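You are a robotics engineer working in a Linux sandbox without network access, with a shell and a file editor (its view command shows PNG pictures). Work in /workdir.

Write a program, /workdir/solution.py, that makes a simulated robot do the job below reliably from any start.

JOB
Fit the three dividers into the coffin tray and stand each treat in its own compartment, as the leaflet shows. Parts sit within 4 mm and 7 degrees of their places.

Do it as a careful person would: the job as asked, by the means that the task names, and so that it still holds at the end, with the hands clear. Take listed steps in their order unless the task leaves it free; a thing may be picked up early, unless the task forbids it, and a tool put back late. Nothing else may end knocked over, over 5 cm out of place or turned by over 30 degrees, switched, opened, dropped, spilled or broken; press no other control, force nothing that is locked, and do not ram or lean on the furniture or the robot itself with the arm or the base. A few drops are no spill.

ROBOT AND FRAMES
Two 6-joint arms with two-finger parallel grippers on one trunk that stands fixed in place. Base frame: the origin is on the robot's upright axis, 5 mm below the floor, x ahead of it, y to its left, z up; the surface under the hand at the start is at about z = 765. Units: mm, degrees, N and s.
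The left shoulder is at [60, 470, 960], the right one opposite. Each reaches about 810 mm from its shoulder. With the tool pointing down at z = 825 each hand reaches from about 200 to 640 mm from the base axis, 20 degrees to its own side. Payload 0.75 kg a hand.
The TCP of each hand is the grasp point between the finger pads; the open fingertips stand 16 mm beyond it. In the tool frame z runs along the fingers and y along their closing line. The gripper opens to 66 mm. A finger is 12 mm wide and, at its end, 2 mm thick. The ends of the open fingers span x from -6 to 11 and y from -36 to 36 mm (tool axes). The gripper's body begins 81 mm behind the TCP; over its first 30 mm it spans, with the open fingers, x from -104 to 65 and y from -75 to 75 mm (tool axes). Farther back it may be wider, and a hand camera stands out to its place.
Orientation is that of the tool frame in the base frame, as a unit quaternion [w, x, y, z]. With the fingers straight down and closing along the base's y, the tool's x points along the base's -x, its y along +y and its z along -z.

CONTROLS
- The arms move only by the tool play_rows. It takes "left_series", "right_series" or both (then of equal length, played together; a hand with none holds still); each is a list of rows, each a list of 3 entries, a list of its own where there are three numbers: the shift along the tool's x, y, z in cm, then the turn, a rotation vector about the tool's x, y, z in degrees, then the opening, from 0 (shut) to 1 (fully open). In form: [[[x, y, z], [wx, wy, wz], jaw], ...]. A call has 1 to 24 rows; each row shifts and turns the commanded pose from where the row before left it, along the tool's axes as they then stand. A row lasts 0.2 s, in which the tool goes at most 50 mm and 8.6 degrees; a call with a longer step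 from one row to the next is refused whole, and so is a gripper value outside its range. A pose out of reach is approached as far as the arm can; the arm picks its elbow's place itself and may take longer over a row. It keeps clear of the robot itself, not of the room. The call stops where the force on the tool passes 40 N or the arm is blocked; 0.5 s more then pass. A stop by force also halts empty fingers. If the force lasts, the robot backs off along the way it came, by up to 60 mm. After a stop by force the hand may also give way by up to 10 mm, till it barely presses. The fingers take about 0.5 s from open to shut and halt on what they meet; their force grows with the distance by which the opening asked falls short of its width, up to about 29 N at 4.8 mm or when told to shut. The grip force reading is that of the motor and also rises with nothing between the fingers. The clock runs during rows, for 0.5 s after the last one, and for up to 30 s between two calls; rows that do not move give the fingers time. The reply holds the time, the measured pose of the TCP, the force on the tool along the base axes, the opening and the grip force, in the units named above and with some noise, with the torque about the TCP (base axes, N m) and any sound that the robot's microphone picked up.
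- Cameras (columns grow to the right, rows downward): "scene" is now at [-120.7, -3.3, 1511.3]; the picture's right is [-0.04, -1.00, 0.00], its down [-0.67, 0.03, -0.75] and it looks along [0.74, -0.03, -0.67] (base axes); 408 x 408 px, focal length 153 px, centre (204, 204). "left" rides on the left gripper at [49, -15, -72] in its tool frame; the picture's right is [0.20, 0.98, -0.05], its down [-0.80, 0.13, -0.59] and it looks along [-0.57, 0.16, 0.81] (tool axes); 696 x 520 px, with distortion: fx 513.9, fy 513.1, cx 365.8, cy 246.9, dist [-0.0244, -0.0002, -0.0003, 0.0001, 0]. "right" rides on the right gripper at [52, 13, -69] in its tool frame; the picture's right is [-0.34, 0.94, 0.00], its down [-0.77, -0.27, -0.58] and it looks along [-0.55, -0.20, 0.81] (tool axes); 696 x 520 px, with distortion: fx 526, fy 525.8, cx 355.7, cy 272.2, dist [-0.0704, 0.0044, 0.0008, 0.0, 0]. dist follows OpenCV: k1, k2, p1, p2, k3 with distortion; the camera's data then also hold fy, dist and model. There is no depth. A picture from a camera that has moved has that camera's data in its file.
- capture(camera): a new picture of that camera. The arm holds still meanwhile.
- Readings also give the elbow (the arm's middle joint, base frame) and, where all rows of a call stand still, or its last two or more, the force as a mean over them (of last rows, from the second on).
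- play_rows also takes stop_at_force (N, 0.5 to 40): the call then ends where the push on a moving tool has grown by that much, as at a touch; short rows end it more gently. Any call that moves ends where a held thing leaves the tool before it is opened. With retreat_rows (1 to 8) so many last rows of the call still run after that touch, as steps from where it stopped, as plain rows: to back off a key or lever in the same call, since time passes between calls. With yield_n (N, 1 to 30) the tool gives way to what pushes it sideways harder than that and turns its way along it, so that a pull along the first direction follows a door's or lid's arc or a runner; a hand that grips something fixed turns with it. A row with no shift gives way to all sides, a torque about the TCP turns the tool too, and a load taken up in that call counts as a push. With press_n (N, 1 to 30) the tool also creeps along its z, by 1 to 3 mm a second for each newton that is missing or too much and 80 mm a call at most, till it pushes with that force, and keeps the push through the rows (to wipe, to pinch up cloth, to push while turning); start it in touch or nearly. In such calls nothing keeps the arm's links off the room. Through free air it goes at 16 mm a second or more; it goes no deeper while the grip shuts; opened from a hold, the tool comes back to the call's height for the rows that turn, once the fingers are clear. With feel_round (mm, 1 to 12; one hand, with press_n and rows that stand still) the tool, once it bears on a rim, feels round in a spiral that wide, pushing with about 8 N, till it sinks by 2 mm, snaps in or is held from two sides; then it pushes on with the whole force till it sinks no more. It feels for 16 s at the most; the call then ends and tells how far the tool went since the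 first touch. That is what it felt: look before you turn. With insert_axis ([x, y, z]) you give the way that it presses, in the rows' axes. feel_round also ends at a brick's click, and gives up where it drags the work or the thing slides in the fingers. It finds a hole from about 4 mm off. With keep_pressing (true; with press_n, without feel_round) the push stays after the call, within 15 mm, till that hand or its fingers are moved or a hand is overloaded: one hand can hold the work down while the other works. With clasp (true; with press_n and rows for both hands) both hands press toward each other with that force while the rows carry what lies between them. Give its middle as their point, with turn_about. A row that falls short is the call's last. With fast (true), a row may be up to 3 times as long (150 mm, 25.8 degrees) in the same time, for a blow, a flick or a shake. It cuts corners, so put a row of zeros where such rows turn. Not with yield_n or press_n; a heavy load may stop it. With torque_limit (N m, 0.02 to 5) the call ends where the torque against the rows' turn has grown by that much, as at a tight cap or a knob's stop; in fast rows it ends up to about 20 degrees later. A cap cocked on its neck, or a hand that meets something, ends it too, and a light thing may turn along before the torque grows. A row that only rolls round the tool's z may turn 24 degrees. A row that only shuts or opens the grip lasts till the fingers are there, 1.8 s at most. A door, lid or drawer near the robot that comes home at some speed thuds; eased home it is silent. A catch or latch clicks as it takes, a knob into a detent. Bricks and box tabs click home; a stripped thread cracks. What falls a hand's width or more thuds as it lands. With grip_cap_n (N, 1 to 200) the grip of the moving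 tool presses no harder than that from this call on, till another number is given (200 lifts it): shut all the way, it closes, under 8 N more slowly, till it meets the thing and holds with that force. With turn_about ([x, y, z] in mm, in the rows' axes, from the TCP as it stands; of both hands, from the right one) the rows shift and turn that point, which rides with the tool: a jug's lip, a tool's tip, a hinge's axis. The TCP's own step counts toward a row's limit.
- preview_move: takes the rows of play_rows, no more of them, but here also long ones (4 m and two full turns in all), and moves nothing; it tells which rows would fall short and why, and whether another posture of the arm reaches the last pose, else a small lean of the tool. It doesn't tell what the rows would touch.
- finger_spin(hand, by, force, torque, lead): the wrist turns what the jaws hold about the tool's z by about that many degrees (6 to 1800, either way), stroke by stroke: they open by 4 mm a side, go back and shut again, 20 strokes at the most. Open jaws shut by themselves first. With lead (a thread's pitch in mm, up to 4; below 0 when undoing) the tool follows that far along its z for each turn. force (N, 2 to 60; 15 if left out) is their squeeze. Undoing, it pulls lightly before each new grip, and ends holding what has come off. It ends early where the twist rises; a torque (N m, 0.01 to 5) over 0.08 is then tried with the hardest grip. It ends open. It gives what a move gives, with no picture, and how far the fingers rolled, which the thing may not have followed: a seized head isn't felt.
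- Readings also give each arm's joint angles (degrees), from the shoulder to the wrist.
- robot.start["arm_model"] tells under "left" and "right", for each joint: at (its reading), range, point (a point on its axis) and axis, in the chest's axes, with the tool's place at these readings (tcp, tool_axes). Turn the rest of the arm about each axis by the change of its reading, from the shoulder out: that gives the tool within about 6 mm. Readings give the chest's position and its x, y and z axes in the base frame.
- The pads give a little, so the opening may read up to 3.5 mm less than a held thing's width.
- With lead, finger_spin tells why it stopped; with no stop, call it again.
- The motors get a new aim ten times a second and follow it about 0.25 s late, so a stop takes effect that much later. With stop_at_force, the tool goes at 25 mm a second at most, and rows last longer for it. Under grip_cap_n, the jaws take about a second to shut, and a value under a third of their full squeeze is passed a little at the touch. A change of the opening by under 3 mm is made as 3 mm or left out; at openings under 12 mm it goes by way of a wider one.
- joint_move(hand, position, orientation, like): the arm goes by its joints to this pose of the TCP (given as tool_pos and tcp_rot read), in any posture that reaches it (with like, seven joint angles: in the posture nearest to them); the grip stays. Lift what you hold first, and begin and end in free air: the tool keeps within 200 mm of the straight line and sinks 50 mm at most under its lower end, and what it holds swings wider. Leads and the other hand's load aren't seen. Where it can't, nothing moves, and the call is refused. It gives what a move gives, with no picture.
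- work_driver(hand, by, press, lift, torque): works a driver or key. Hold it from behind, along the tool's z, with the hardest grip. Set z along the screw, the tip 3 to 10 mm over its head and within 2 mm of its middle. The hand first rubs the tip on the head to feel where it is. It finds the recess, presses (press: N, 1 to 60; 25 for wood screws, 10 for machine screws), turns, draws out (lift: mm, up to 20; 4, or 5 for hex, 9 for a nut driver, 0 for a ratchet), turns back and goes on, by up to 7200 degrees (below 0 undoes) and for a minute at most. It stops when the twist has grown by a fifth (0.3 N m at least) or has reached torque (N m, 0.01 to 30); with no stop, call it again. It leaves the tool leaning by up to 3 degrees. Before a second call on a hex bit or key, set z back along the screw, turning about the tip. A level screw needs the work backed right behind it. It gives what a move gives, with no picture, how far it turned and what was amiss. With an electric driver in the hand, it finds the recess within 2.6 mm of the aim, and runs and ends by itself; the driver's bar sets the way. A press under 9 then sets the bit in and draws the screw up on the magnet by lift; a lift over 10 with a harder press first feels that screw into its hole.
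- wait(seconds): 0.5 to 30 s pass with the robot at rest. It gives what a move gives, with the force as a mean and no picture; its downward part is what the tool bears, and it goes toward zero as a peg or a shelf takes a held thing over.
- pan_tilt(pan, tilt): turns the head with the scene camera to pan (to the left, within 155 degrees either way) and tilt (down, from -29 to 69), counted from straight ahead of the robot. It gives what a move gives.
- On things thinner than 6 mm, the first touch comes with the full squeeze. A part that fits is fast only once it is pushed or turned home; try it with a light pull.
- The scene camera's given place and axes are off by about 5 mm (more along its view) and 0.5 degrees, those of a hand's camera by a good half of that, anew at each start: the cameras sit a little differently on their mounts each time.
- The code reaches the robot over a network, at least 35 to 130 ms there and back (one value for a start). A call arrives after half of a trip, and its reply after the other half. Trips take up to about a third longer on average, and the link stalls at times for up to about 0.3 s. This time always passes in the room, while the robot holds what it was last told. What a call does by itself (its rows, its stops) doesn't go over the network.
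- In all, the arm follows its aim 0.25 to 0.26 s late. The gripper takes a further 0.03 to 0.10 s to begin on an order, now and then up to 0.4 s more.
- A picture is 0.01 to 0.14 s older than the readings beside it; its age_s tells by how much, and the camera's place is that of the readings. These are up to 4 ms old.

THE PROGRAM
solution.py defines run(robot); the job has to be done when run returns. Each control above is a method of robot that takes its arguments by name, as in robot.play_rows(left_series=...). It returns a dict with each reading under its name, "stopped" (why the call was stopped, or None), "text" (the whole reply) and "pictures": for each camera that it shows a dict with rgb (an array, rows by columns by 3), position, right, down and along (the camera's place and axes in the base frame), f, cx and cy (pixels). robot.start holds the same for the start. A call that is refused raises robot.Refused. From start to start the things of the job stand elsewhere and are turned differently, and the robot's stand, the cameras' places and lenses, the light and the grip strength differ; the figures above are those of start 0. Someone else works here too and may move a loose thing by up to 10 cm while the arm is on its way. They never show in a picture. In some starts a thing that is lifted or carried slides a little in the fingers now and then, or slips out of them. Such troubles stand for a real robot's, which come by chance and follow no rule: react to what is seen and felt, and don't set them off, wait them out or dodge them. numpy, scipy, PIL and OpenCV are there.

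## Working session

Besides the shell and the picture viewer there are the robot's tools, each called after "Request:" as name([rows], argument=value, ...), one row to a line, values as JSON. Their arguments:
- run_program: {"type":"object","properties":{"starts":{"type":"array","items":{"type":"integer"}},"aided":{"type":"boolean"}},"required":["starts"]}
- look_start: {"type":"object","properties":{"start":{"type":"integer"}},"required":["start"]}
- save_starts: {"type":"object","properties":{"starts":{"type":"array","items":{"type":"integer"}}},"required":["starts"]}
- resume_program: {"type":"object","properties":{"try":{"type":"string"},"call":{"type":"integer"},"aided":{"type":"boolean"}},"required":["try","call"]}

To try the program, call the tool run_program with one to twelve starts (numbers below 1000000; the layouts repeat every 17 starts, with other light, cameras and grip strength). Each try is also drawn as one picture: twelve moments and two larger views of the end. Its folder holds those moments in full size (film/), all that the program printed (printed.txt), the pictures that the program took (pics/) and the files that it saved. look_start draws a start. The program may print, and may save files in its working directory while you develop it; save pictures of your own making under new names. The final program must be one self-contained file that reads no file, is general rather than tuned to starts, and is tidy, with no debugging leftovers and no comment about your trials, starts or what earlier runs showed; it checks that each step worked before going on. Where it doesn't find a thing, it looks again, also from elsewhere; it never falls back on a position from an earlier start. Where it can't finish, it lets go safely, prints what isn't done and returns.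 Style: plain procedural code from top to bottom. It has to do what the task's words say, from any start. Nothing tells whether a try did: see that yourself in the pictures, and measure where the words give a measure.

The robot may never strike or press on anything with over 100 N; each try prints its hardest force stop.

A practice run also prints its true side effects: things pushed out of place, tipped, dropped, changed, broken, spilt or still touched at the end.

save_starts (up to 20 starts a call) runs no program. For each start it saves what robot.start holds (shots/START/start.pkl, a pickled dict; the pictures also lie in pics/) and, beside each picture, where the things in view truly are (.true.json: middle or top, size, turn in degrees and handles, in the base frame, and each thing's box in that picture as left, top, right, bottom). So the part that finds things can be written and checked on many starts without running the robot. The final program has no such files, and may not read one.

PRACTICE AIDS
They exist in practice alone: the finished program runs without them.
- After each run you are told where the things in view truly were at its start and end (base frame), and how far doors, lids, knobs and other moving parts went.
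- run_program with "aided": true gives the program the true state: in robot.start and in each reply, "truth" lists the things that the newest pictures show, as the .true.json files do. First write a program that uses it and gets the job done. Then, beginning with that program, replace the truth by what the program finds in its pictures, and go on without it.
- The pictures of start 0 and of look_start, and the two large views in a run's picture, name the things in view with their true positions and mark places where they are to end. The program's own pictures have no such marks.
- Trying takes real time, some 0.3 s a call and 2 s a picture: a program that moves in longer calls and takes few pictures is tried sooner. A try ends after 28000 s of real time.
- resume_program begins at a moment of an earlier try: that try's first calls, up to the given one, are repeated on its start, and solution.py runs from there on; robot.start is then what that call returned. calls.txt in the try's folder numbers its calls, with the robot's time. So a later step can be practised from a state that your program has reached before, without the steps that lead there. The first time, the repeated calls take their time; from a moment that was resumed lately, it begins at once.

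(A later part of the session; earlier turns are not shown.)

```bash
        for x in r.get('truth',[]): T[x['name']]=x
    for t,r in L:
        if t[0]!='cap': last=(t,r)
        elif t[1]!='scene': out.append((t[1],r['pictures'][t[1]],last[1],last[0]))
    return out,T,L[0][1]
def shot_truth(i):
    t={}
    for c in ('scene','left','right'):
        for x in json.load(open(f'/workdir/shots/{i%17}/pics/000_{c}.true.json'))['things']: t.setdefault(x['name'],x)
    return t
EOF
cat > /tmp/a.py <<'EOF'
import sys;sys.path.insert(0,'/workdir/dev')
from tools import *
fits=[];of=sol.fit_thing
def ft(view,name,pose,prior,screens):
    f=of(view,name,pose,prior,screens)
    if f: fits.append((name,f,pose))
    return f
sol.fit_thing=ft;ims=[];Q={};prof={}
for run in RUNS:
    V,T,start=oldviews(run);begin(Fake(start));t0=time.time()
    print(run,[find_own_fingers(prepare(start['pictures'][h],h)) for h in HANDS])
    put('tray','table',frame(8,-6,760-T['coffin tray']['foot_top_z'][0])@truepose(T['coffin tray'])@frame(rz=.05),doubt(10,0,0,5))
    for vi,(h,pic,r,tag) in enumerate(V):
        for e in HANDS: note_joints(e,read_pose(r,e))
        W['robot'].capture=lambda camera:{'pictures':{h:pic}}
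        if vi==6:
            for n in THINGS[1:]: put(n,'table',frame(2,-1,1)@truepose(T[TN[n]]),doubt(3,2,.2,0 if n in TREATS else 2))
        fits.clear();v=look(h,*(THINGS if vi>=6 else ()))
        im=None
        for n,f,p in fits:
            im=draw(pic,f['uv'],f['good'],im);Q.setdefault(n,[]).append(f['quality'])
            if n in TREATS and f['quality']>.6 and norm(p[:3,3])<260:
                G=p@frame(*f['shift']);P,D,I=visible_edges(n,inv(G)[:3,3]);uv,nr,mo=linearise(v,G,P,D);k=pixel_index(v,uv)[2];pp=v['f']/norm(G[:3,3])
                o,c=nearest_edges(v,uv[k],nr[k],1.5*pp);sg=np.sign(((uv[k]-uv.mean(0))*nr[k]).sum(1));prof.setdefault(n,[]).append(np.c_[P[k][:,2],o*sg/pp][c>.5])
        if False in v['seen'].values(): print(vi,[n for n,s in v['seen'].items() if s is False],end=';');ims.append(im)
    print('\n',time.time()-t0,'table',table_z()-T['coffin tray']['foot_top_z'][0],'scale',scale()*269-T['coffin tray']['size'][0])
    print([ (n[:4],(where(n)[:3,3]-truepose(T[TN[n]])[:3,3]).round(1).tolist()) for n in THINGS])
print({n:np.percentile(q,[10,50]) for n,q in Q.items()})
for n,p in prof.items():
    p=np.vstack(p);print(n,[(z,round(float(np.median(p[np.abs(p[:,0]-z)<1,1])),1)) for l in LOBES[n] for r,z in l if (np.abs(p[:,0]-z)<1).sum()>5])
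tile(ims[:12],4,.6)
EOF
python3 /tmp/a.py
```

```text
/dev/vda        252G  2.0G   80G   3% /
004_start0 [True, True]

 8.175244808197021 table 2.3505640913108437 scale -0.7879264241846613
[('tray', [-0.3, 0.2, 2.4]), ('long', [-0.8, -0.6, 2.2]), ('shor', [-2.0, -0.2, 2.2]), ('midd', [-1.9, 0.1, 2.3]), ('mars', [0.8, -0.1, 2.5]), ('ghos', [1.0, 0.3, 0.6]), ('brow', [0.4, 0.9, 2.9]), ('cupc', [0.2, 0.5, 2.9]), ('pump', [-0.1, 0.4, 2.1])]
004_start1 [True, True]

 8.469146728515625 table 2.165000479014452 scale -0.18273923868508746
[('tray', [4.7, -0.5, 2.2]), ('long', [4.9, -0.7, 0.7]), ('shor', [4.6, -0.1, 1.8]), ('midd', [4.6, -0.4, 1.7]), ('mars', [4.5, -0.8, 2.3]), ('ghos', [4.0, -0.3, 1.0]), ('brow', [4.4, -0.5, 1.9]), ('cupc', [5.0, -0.3, 2.3]), ('pump', [5.0, -1.0, 0.9])]
004_start3 [True, True]

 8.698402404785156 table -0.3647157061971029 scale 0.15413886306748736
[('tray', [1.2, 0.4, -0.4]), ('long', [0.9, 0.8, -0.1]), ('shor', [0.6, 1.7, 0.0]), ('midd', [0.3, 1.4, -0.1]), ('mars', [1.9, -0.4, 0.2]), ('ghos', [-0.3, -0.5, -0.7]), ('brow', [1.6, -0.2, -0.1]), ('cupc', [1.8, -0.7, 0.3]), ('pump', [1.0, -0.5, -1.0])]
004_start6 [True, True]
10 ['long divider'];
 8.92403244972229 table 2.1552907120013742 scale -0.01596274983614876
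[('tray', [3.7, -1.7, 2.2]), ('long', [4.5, -2.1, 1.6]), ('shor', [4.6, -2.7, 1.6]), ('midd', [3.6, -1.9, 1.6]), ('mars', [3.8, -1.3, 3.0]), ('ghos', [3.1, -1.4, 1.8]), ('brow', [3.2, -0.9, 2.5]), ('cupc', [4.8, -0.4, 3.1]), ('pump', [3.4, -0.9, 1.8])]
004_start14 [True, True]
19 ['middle divider'];
 8.823477029800415 table -0.4986219250210979 scale 0.4289184103770367
[('tray', [1.1, -6.3, -0.5]), ('long', [2.7, -5.2, -0.2]), ('shor', [3.5, -4.2, -0.2]), ('midd', [3.2, -5.2, -0.1]), ('mars', [-2.1, -5.4, 0.8]), ('ghos', [-2.9, -6.8, -0.5]), ('brow', [-2.2, -6.7, 0.3]), ('cupc', [-1.2, -7.2, 0.5]), ('pump', [-1.4, -5.8, -0.5])]
{'tray': array([0.93, 0.96]), 'cupcake': array([0.69, 0.88]), 'pumpkin': array([0.78, 0.9 ]), 'marshmallow': array([0.89, 0.98]), 'brownie': array([0.81, 0.97]), 'long divider': array([0.78, 0.88]), 'short divider': array([0.82, 0.91]), 'middle divider': array([0.78, 0.9 ]), 'ghost': array([0.69, 0.86])}
marshmallow [(1, 0.1), (3, 0.0), (29, 0.0), (33, 0.1), (35, 0.1), (35.9, 0.1)]
ghost [(0, 0.1), (2, -0.0), (5.5, 0.1), (9.5, 0.6), (17, 0.1), (20, -0.0), (23, 0.0), (31, -0.1), (35, -0.1), (39, -0.1), (42, 0.1), (49.8, 0.7)]
brownie [(1, 0.2), (3, -0.1), (25, 0.1), (27.5, 0.1), (29.2, 0.5), (29.8, 0.5)]
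cupcake [(0, 0.4), (1, 0.0), (21, 0.2), (21, 0.2), (24.5, 0.4), (27.5, 0.2), (35, 0.6), (44, -0.4), (46.8, -0.4)]
pumpkin [(2.5, 0.0), (8, 0.1), (15, 0.0), (21, -0.0), (27, -0.1), (31.3, 0.0), (39.8, 0.2)]
```

```bash
cd /workdir && ls && ls src dev && cat build.sh && cat src/00_head.py src/10_geometry.py
```

```text
__pycache__
build.sh
dev
pics
runs
shots
solution.py
src
start0
v
dev:
base0.py
cal0.py
cams.pkl
kin0.py
mont.py
mv0.py
ortho.py
plot.py
sol.py
tools.py
trayfits.pkl
trayfits2.pkl
vis0.py

src:
00_head.py
10_geometry.py
20_shapes.py
30_estimate.py
40_vision.py
60_motion.py
#!/bin/bash
cd /workdir; cat src/*.py > solution.py
for f in "$@"; do cat dev/$f.py >> solution.py; done
cat src/*.py > dev/sol.py
python3 -m py_compile solution.py
"""Fits three dividers into the coffin tray and stands a treat in each compartment.

The scene camera gives a rough map. The hand cameras match the edges of known shapes, and one
Kalman filter keeps the places of the things together with the errors of arms and cameras.
Lengths are mm and angles radians, unless a name or a comment says degrees.
"""
import cv2
import numpy as np
from numpy.linalg import inv, norm
from scipy.spatial import ConvexHull
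from scipy.spatial.transform import Rotation

DEG = np.pi / 180
HANDS = ("left", "right")
OTHER = {"left": "right", "right": "left"}
FULL_GAP = 66.0
TOOL_DOWN = np.diag([-1.0, 1.0, -1.0])
PAD = np.array([2.7, 0.0, 11.0])  # middle of the finger pads in the tool frame

# Shapes at nominal size; their common scale is measured. A thing's frame is in the middle of its
# foot. The tray's x runs from its head to its foot, a divider's x along its length.
TRAY_OUTLINE = np.array([[-134.5, -54.6], [-64.9, -82.1], [134.5, -46.1],
                         [134.5, 46.1], [-64.9, 82.1], [-134.5, 54.6]])
WALL, FLOOR, RIM = 9.7, 9.05, 32.25
SLOT_WIDTH = 6.0
SLOT_END = {"long divider": 74.4, "short divider": 57.7}
HALF_LENGTH = {"long divider": 73.5, "short divider": 56.9, "middle divider": 86.0}
THICKNESS, HEIGHT = 4.95, 29.6
DIVIDERS = tuple(HALF_LENGTH)

# A treat is a stack of convex lobes, each a profile of (radius, height) turned about z.
LOBES = {
    "marshmallow": [[(13.5, 0), (15.3, 1), (16, 3), (16.7, 29), (16.6, 33), (15.6, 35), (13.5, 35.9)]],
    "ghost": [[(15, 0), (17.2, 2), (18, 5.5), (17.3, 9.5), (15.3, 13)],
              [(15, 14), (16, 17), (16.3, 20), (15.7, 23), (14, 26)],
              [(13.6, 27), (14.3, 31), (14.1, 35), (12.6, 39), (9.5, 42), (5, 44.5)],
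              [(5, 44), (1.2, 49.8)]],
    "brownie": [[(15, 0), (16.5, 1), (17, 3), (18.1, 25), (17.7, 27.5), (16, 29.2), (10, 29.8)]],
    "cupcake": [[(14.5, 0), (15.2, 1), (18, 21)],
                [(17, 21), (18.7, 24.5), (17.5, 27.5), (12.8, 35), (6, 44), (2.5, 46.8)]],
    "pumpkin": [[(10, 0), (14.5, 2.5), (17.7, 8), (19.1, 15), (18.8, 21), (16.8, 27), (13, 31.3), (8, 33)],
                [(3.1, 32.5), (2.5, 39.8)]],
}
TREATS = tuple(LOBES)
ROUGHNESS = {"marshmallow": 0.4, "ghost": 0.4, "brownie": 0.4, "cupcake": 0.9, "pumpkin": 0.6}
GRIP_WIDTH = {"marshmallow": 33, "ghost": 33, "brownie": 36, "cupcake": 37, "pumpkin": 39}

# The leaflet: its steps, and each part's x, y and turn in the tray's frame.
STEPS = (("long divider", "short divider"), ("middle divider",),
         ("ghost", "marshmallow"), ("cupcake", "brownie"), ("pumpkin",))
PLACES = {"long divider": (-51.8, 0, 90 * DEG), "short divider": (39.9, 0, 90 * DEG),
          "middle divider": (-35.8, 0, 0), "ghost": (-86.4, 29.6, 0),
          "marshmallow": (-86.4, -29.6, 0), "cupcake": (-4.9, 30.6, 0),
          "brownie": (-4.9, -30.6, 0), "pumpkin": (84.2, 0, 0)}
THINGS = ("tray",) + DIVIDERS + TREATS

W = {}  # all that is known about the robot and the room; filled by begin()


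# ---------------------------------------------------------------- geometry

def frame(x=0.0, y=0.0, z=0.0, rx=0.0, ry=0.0, rz=0.0):
    """A 4 x 4 pose from a shift and a rotation vector."""
    pose = np.eye(4)
    pose[:3, :3] = cv2.Rodrigues(np.array([rx, ry, rz], float))[0]
    pose[:3, 3] = x, y, z
    return pose


def unframe(pose):
    return np.r_[pose[:3, 3], Rotation.from_matrix(pose[:3, :3]).as_rotvec()]


def apply(pose, points):
    return np.asarray(points, float) @ pose[:3, :3].T + pose[:3, 3]


def wrap(angle):
    return (angle + np.pi) % (2 * np.pi) - np.pi


def heading(pose):
    return np.arctan2(pose[1, 0], pose[0, 0])


def tilt(pose):
    return np.arccos(np.clip(pose[2, 2], -1, 1))


def tool_pose(position, azimuth, lean):
    """Fingers down, then leaning so that they point toward the azimuth."""
    pose = frame(*position, rz=azimuth) @ frame(ry=-lean)
    pose[:3, :3] = pose[:3, :3] @ TOOL_DOWN
    return pose


def project(picture, points):
    """Pixels of points that are given in the camera's frame."""
    depth = np.maximum(points[..., 2], 1)
    x = np.clip(points[..., 0] / depth, -1.5, 1.5)
    y = np.clip(points[..., 1] / depth, -1.5, 1.5)
    k1, k2, p1, p2, k3 = (float(k) for k in picture.get("dist", np.zeros(5)))
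    r = x * x + y * y
    gain = 1 + r * (k1 + r * (k2 + r * k3))
    u = picture["f"] * (x * gain + 2 * p1 * x * y + p2 * (r + 2 * x * x))
    v = picture.get("fy", picture["f"]) * (y * gain + p1 * (r + 2 * y * y) + 2 * p2 * x * y)
    return np.stack([u + picture["cx"] - 0.5, v + picture["cy"] - 0.5], -1)


def given_camera(picture):
    pose = frame(*picture["position"])
    axes = np.array([picture["right"], picture["down"], picture["along"]]).T
    pose[:3, :3] = Rotation.from_matrix(axes).as_matrix()
    return pose


def box(xs, ys, zs):
    return np.array([[x, y, z] for x in xs for y in ys for z in zs], float)


def solid(points):
    """The bounding planes of the convex hull of the points."""
    return np.unique(ConvexHull(points).equations.round(5), axis=0)


def placed(solids, pose, size=1.0):
    back = inv(pose)
    return [planes * [1, 1, 1, size] @ back for planes in solids]


def hidden(points, eye, solids, grow=-0.15):
    """Which of the points the solids hide from the eye."""
    covered = np.zeros(len(points), bool)
    for planes in solids:
        rate = (eye - points) @ planes[:, :3].T
        rate[np.abs(rate) < 1e-9] = 1e-9
        cross = (grow - planes[:, 3] - points @ planes[:, :3].T) / rate
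        enter = np.where(rate < 0, cross, 0).max(1).clip(0)
        covered |= enter < np.where(rate > 0, cross, 1).min(1).clip(None, 1)
    return covered


def gaps(points, solids):
    """Each point's distance from the nearest solid, below zero inside it."""
    if not solids:
        return np.full(len(points), 1e3)
    planes = np.vstack(solids)
    starts = np.cumsum([0] + [len(s) for s in solids[:-1]])
    return np.maximum.reduceat(planes[:, :3] @ points.T + planes[:, 3:], starts).min(0)


# ---------------------------------------------------------------- kinematics

def forward(hand, q):
    ahead, up, forearm, wrist = W["links"]
    return (frame(*W["shoulder"][hand], rz=q[0]) @ frame(ry=q[1]) @ frame(ahead, 0, up, ry=q[2])
            @ frame(z=forearm, rz=q[3]) @ frame(ry=q[4]) @ frame(z=wrist, rz=q[5]))


def inverse(hand, pose):
    """Joint angles with the elbow up; out of reach, those of the stretched arm."""
    ahead, up, forearm, wrist = W["links"]
    upper, crook = np.hypot(ahead, up), np.arctan2(ahead, up)
    to = pose[:3, 3] - wrist * pose[:3, 2] - W["shoulder"][hand]
    far = np.clip(norm(to), 50, upper + forearm - 1e-6)
    waist = np.arctan2(to[1], to[0])
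    inner = np.arccos((upper ** 2 + far ** 2 - forearm ** 2) / (2 * upper * far))
    shoulder = np.arctan2(norm(to[:2]), to[2]) - inner - crook
    elbow = np.arccos((far ** 2 - upper ** 2 - forearm ** 2) / (2 * upper * forearm)) + crook
    rest = frame(ry=-shoulder - elbow) @ frame(rz=-waist) @ pose
    return np.array([waist, shoulder, elbow, np.arctan2(rest[1, 2], rest[0, 2]), tilt(rest),
                     np.arctan2(rest[2, 1], -rest[2, 0])])


def joint_room(hand, pose):
    """Degrees that the tightest joint has to spare at this pose, below zero out of reach."""
    q = inverse(hand, pose) / DEG
    return min((q - [-120, -40, 19, -110, 12, -166]).min(), ([120, 69, 150, 110, 122, 166] - q).min())
```

```bash
cd /workdir && cat src/20_shapes.py src/30_estimate.py
```

```text
# ---------------------------------------------------------------- shapes

def sample_edges(segments, density=3.0):
    """Points along the segments, with their directions and their segments' numbers."""
    points, directions, numbers = [], [], []
    for number, (a, b) in enumerate(np.array(segments, float)):
        length = norm(b - a)
        count = max(2, int(density * np.sqrt(length)))
        points.append(a + np.outer(np.arange(1, count + 1) / (count + 1), b - a))
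        directions.append(np.tile((b - a) / length, (count, 1)))
        numbers += [number] * count
    return np.vstack(points), np.vstack(directions), np.array(numbers)


def tray_shape():
    outer = TRAY_OUTLINE
    along = np.roll(outer, -1, 0) - outer
    inward = np.c_[-along[:, 1], along[:, 0]] / norm(along, axis=1)[:, None]
    inner = np.array([outer[i] + np.linalg.solve([inward[i - 1], inward[i]], [WALL, WALL])
                      for i in range(6)])
    segments, solids = [], [solid([[*p, z] for p in outer for z in (0, FLOOR)])]
    for i in range(6):
        for ring, z in ((outer, 0), (outer, RIM), (inner, RIM), (inner, FLOOR)):
            segments.append(([*ring[i - 1], z], [*ring[i], z]))
        segments.append(([*outer[i], 0], [*outer[i], RIM]))
        wall = (outer[i - 1], outer[i], inner[i - 1], inner[i])
        solids.append(solid([[*p, z] for p in wall for z in (0, RIM)]))
    for name, end in SLOT_END.items():
        cheeks = PLACES[name][0] + np.array([-0.5, 0.5]) * SLOT_WIDTH
        for side in (-1, 1):
            segments.append([[x, side * end, RIM] for x in cheeks])
            for x in cheeks:
                y = side * np.interp(x, inner[[4, 3], 0], inner[[4, 3], 1])
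                segments += [([x, y, RIM], [x, side * end, RIM]), ([x, y, RIM], [x, y, FLOOR])]
    edges = sample_edges(segments)
    return {"edges": edges, "solids": solids, "cloud": edges[0][::6], "middle": np.array([0, 0, RIM / 2])}


def divider_shape(name):
    half, side, bevel, depth = HALF_LENGTH[name], THICKNESS / 2, 1.5, 15.4
    cut = SLOT_WIDTH / 2
    notch = [(-cut - bevel, 0), (-cut, bevel), (-cut, depth), (cut, depth), (cut, bevel), (cut + bevel, 0)]
    below, above = [], [(-x, HEIGHT - z) for x, z in notch]
    if name == "middle divider":
        below = [(PLACES[cross][0] - PLACES[name][0] + x, z) for cross in SLOT_END for x, z in notch]
        above = []
    outline = ([(-half, bevel), (bevel - half, 0)] + below
               + [(half - bevel, 0), (half, bevel), (half, HEIGHT)] + above + [(-half, HEIGHT)])
    segments = []
    for (x, z), (x2, z2) in zip(outline, outline[1:] + outline[:1]):
        if np.hypot(x2 - x, z2 - z) > 3:
            segments += [([x, y, z], [x2, y, z2]) for y in (-side, side)]
        if z == HEIGHT:
            segments.append(([x, -side, z], [x, side, z]))
    return {"edges": sample_edges(segments),
            "solids": [solid(box((-half, half), (-side, side), (0, HEIGHT)))],
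            "cloud": box(np.linspace(-half, half, 15), (0,), (0, HEIGHT / 2, HEIGHT)),
            "middle": np.array([0, 0, HEIGHT / 2])}


def revolve(profile, count):
    turn = np.arange(count) * 2 * np.pi / count
    return np.array([[r * np.cos(a), r * np.sin(a), z] for r, z in profile for a in turn])


def treat_shape(name):
    profile = [point for lobe in LOBES[name] for point in lobe]
    return {"lobes": [revolve(lobe, 60) for lobe in LOBES[name]],
            "solids": [solid(revolve(profile, 10))], "cloud": revolve(profile, 8),
            "middle": np.array([0, 0, profile[-1][1] / 2])}


def silhouette(lobes, eye):
    """Points, directions and arc numbers of a treat's outline as seen from the eye."""
    sight = -eye / norm(eye)
    across = np.linalg.svd(sight[None])[2][1:]

    def flat(points):
        return (1000 * (points - eye) @ across.T / ((points - eye) @ sight)[:, None]).astype("f4")

    rings = [lobe[cv2.convexHull(flat(lobe), returnPoints=False)[:, 0]] for lobe in lobes]
    points, directions = [], []
    for ring in rings:
        loop = np.vstack([ring, ring[:1]])
        way = np.r_[0, np.cumsum(norm(np.diff(flat(loop), axis=0), axis=1))] * norm(eye) / 1000
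        marks = np.arange(0.5, way[-1], 1.2)
        on = np.stack([np.interp(marks, way, c) for c in loop.T], -1)
        along = np.diff(loop, axis=0)[np.searchsorted(way, marks) - 1]
        others = [flat(other) for other in rings if other is not ring]
        free = [all(cv2.pointPolygonTest(o, p.tolist(), False) < 0 for o in others) for p in flat(on)]
        points.append(on[free])
        directions.append((along / norm(along, axis=1)[:, None])[free])
    points = np.vstack(points)
    return points, np.vstack(directions), np.arange(len(points)) // 15


def visible_edges(name, eye):
    shape = SHAPES[name]
    if name in TREATS:
        return silhouette(shape["lobes"], eye)
    seen = ~hidden(shape["edges"][0], eye, shape["solids"])
    return tuple(part[seen] for part in shape["edges"])


def fingertip_edges(gap):
    """The outline of the fingertips as their own hand's camera sees it."""
    lines = np.array([[(-2.16, 0.1, 16), (-10.64, 2.43, -8)], [(-2.16, 0.1, 16), (7.59, 0.1, 16)],
                      [(7.59, 2.62, 16), (12.52, 12.9, -8)]]) + [0, gap / 2, 0]
    return sample_edges(np.vstack([lines, lines * [1, -1, 1]]), 5.0)


def finger_section(gap, back):
    """Corners of one finger's cross-section, so far back from its tip."""
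    flare = min(back, 58)
    return box((-3.5 - 0.36 * flare, 8.3 + 0.28 * flare),
               (gap / 2 + 0.08 * flare, gap / 2 + 2.5 + 0.37 * flare), (16 - back,))


def hand_parts(hand, gap):
    """Corners of the hand's convex parts: two fingers, camera, rail, housing and wrist."""
    finger = np.vstack([finger_section(gap, back) for back in (0, 58, 97)])
    camera = apply(W["bracket"][hand], box((-11, 11), (-11, 11), (-22, 0)))
    return [finger, finger * [1, -1, 1], camera, box((-22, 22), (-75, 75), (-112, -81)),
            box((-106, -30), (-26, 26), (-160, -98)), box((-40, 36), (-36, 36), (-230, -112))]


def hand_cloud(hand, gap):
    """Points on the hand's surface, densest at the fingertips."""
    key = (hand, round(gap))
    if key not in W["hand clouds"]:
        finger = np.vstack([finger_section(gap, back) for back in (0, 4, 8, 12, 16, 20, 25, 31, 38, 47, 58, 75)])
        finger = np.vstack([finger, (finger[1::4] + finger[3::4]) / 2])
        body = [np.unique(((p[:, None] + p) / 2).reshape(-1, 3).round(2), axis=0) for p in hand_parts(hand, gap)[2:]]
        W["hand clouds"][key] = np.vstack([finger, finger * [1, -1, 1]] + body)
    return W["hand clouds"][key]


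def hand_solids(hand, pose):
    return placed([solid(part) for part in hand_parts(hand, W["gap"][hand])], pose)


SHAPES = {"tray": tray_shape(), **{name: divider_shape(name) for name in DIVIDERS},
          **{name: treat_shape(name) for name in TREATS}}


# ---------------------------------------------------------------- the estimate

# The filter's state: table height and scale, then six numbers for each of these.
BLOCKS = [(hand, part) for hand in HANDS for part in ("joints", "mount", "flex")] + list(THINGS)
AT = {block: slice(2 + 6 * i, 8 + 6 * i) for i, block in enumerate(BLOCKS)}
FLEX = np.array([0.8, 0.8, 0.8, 0.2 * DEG, 0.2 * DEG, 0.2 * DEG])


def doubt(sideways, up, tipped, turned):
    """Standard deviations of a pose, from mm and degrees."""
    return np.array([sideways, sideways, up, tipped * DEG, tipped * DEG, turned * DEG])


def loosen(block, spread):
    W["P"][AT[block], AT[block]] += np.diag(spread ** 2)


def scale():
    return W["x"][1]


def table_z():
    return W["x"][0]


def where(name, x=None):
    """The true pose of the table, a hand's tool or a thing."""
    x = W["x"] if x is None else x
    if name == "table":
        return frame(z=x[0])
    if name in HANDS:
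        return forward(name, W["q"][name] + x[AT[name, "joints"]]) @ frame(*x[AT[name, "flex"]])
    return where(W["on"][name], x) @ W["base"][name] @ frame(*x[AT[name]])


def camera(hand, x=None):
    x = W["x"] if x is None else x
    return where(hand, x) @ W["bracket"][hand] @ frame(*x[AT[hand, "mount"]])


def middle(name):
    return apply(where(name), SHAPES[name]["middle"] * scale())


def put(name, carrier, pose, spread):
    """Begins a thing's estimate anew, riding on the table, the tray or a hand."""
    W["base"][name] = inv(where(carrier)) @ pose
    W["on"][name] = carrier
    W["x"][AT[name]] = 0
    W["P"][AT[name], :] = 0
    W["P"][:, AT[name]] = 0
    loosen(name, spread)


def held_by(hand):
    return next((name for name, carrier in W["on"].items() if carrier == hand), None)


def thing_solids(but=()):
    return [planes for name in W["on"] if name not in but
            for planes in placed(SHAPES[name]["solids"], where(name), scale())]


def note_joints(hand, read_pose):
    """Takes a new reading; the farther the arm went, the less is known of how it flexes."""
    q = inverse(hand, read_pose)
    way = np.abs(q - W["q"][hand]).max()
    if way > 0.15 * DEG:
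        keep = 0.93 * np.exp(-way / (40 * DEG))
        block = AT[hand, "flex"]
        W["x"][block] *= keep
        W["P"][block, :] *= keep
        W["P"][:, block] *= keep
        loosen((hand, "flex"), FLEX * np.sqrt(1 - keep ** 2))
    W["q"][hand] = q


def expected(hand, name):
    """A nominal shape's pose before the hand's camera, and how it depends on the state."""
    def before_camera(x):
        pose = inv(camera(hand, x)) @ where(name, x)
        if name != hand:
            pose[:3, 3] /= x[1]
        return pose

    x = W["x"]
    pose = before_camera(x)
    back = inv(pose)
    slopes = np.zeros((6, len(x)))
    chain = (hand, name, W["on"].get(name))
    blocks = [AT[b] for b in BLOCKS if b in chain or b[0] in chain]
    for i in np.r_[tuple([slice(0, 2)] + blocks)]:
        nudged = x.copy()
        nudged[i] += 1e-5
        change = back @ before_camera(nudged)
        slopes[:, i] = np.r_[change[:3, 3], change[2, 1], change[0, 2], change[1, 0]] / 1e-5
    return pose, slopes


def fuse(slopes, prior, fit):
    """The Kalman update for a shape that was fitted under this prior."""
    cross = W["P"] @ slopes.T
    W["x"] += cross @ np.linalg.solve(prior, fit["shift"])
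    W["P"] -= cross @ np.linalg.solve(np.eye(6) + fit["information"] @ prior, fit["information"]) @ cross.T
    W["P"] = (W["P"] + W["P"].T) / 2
```

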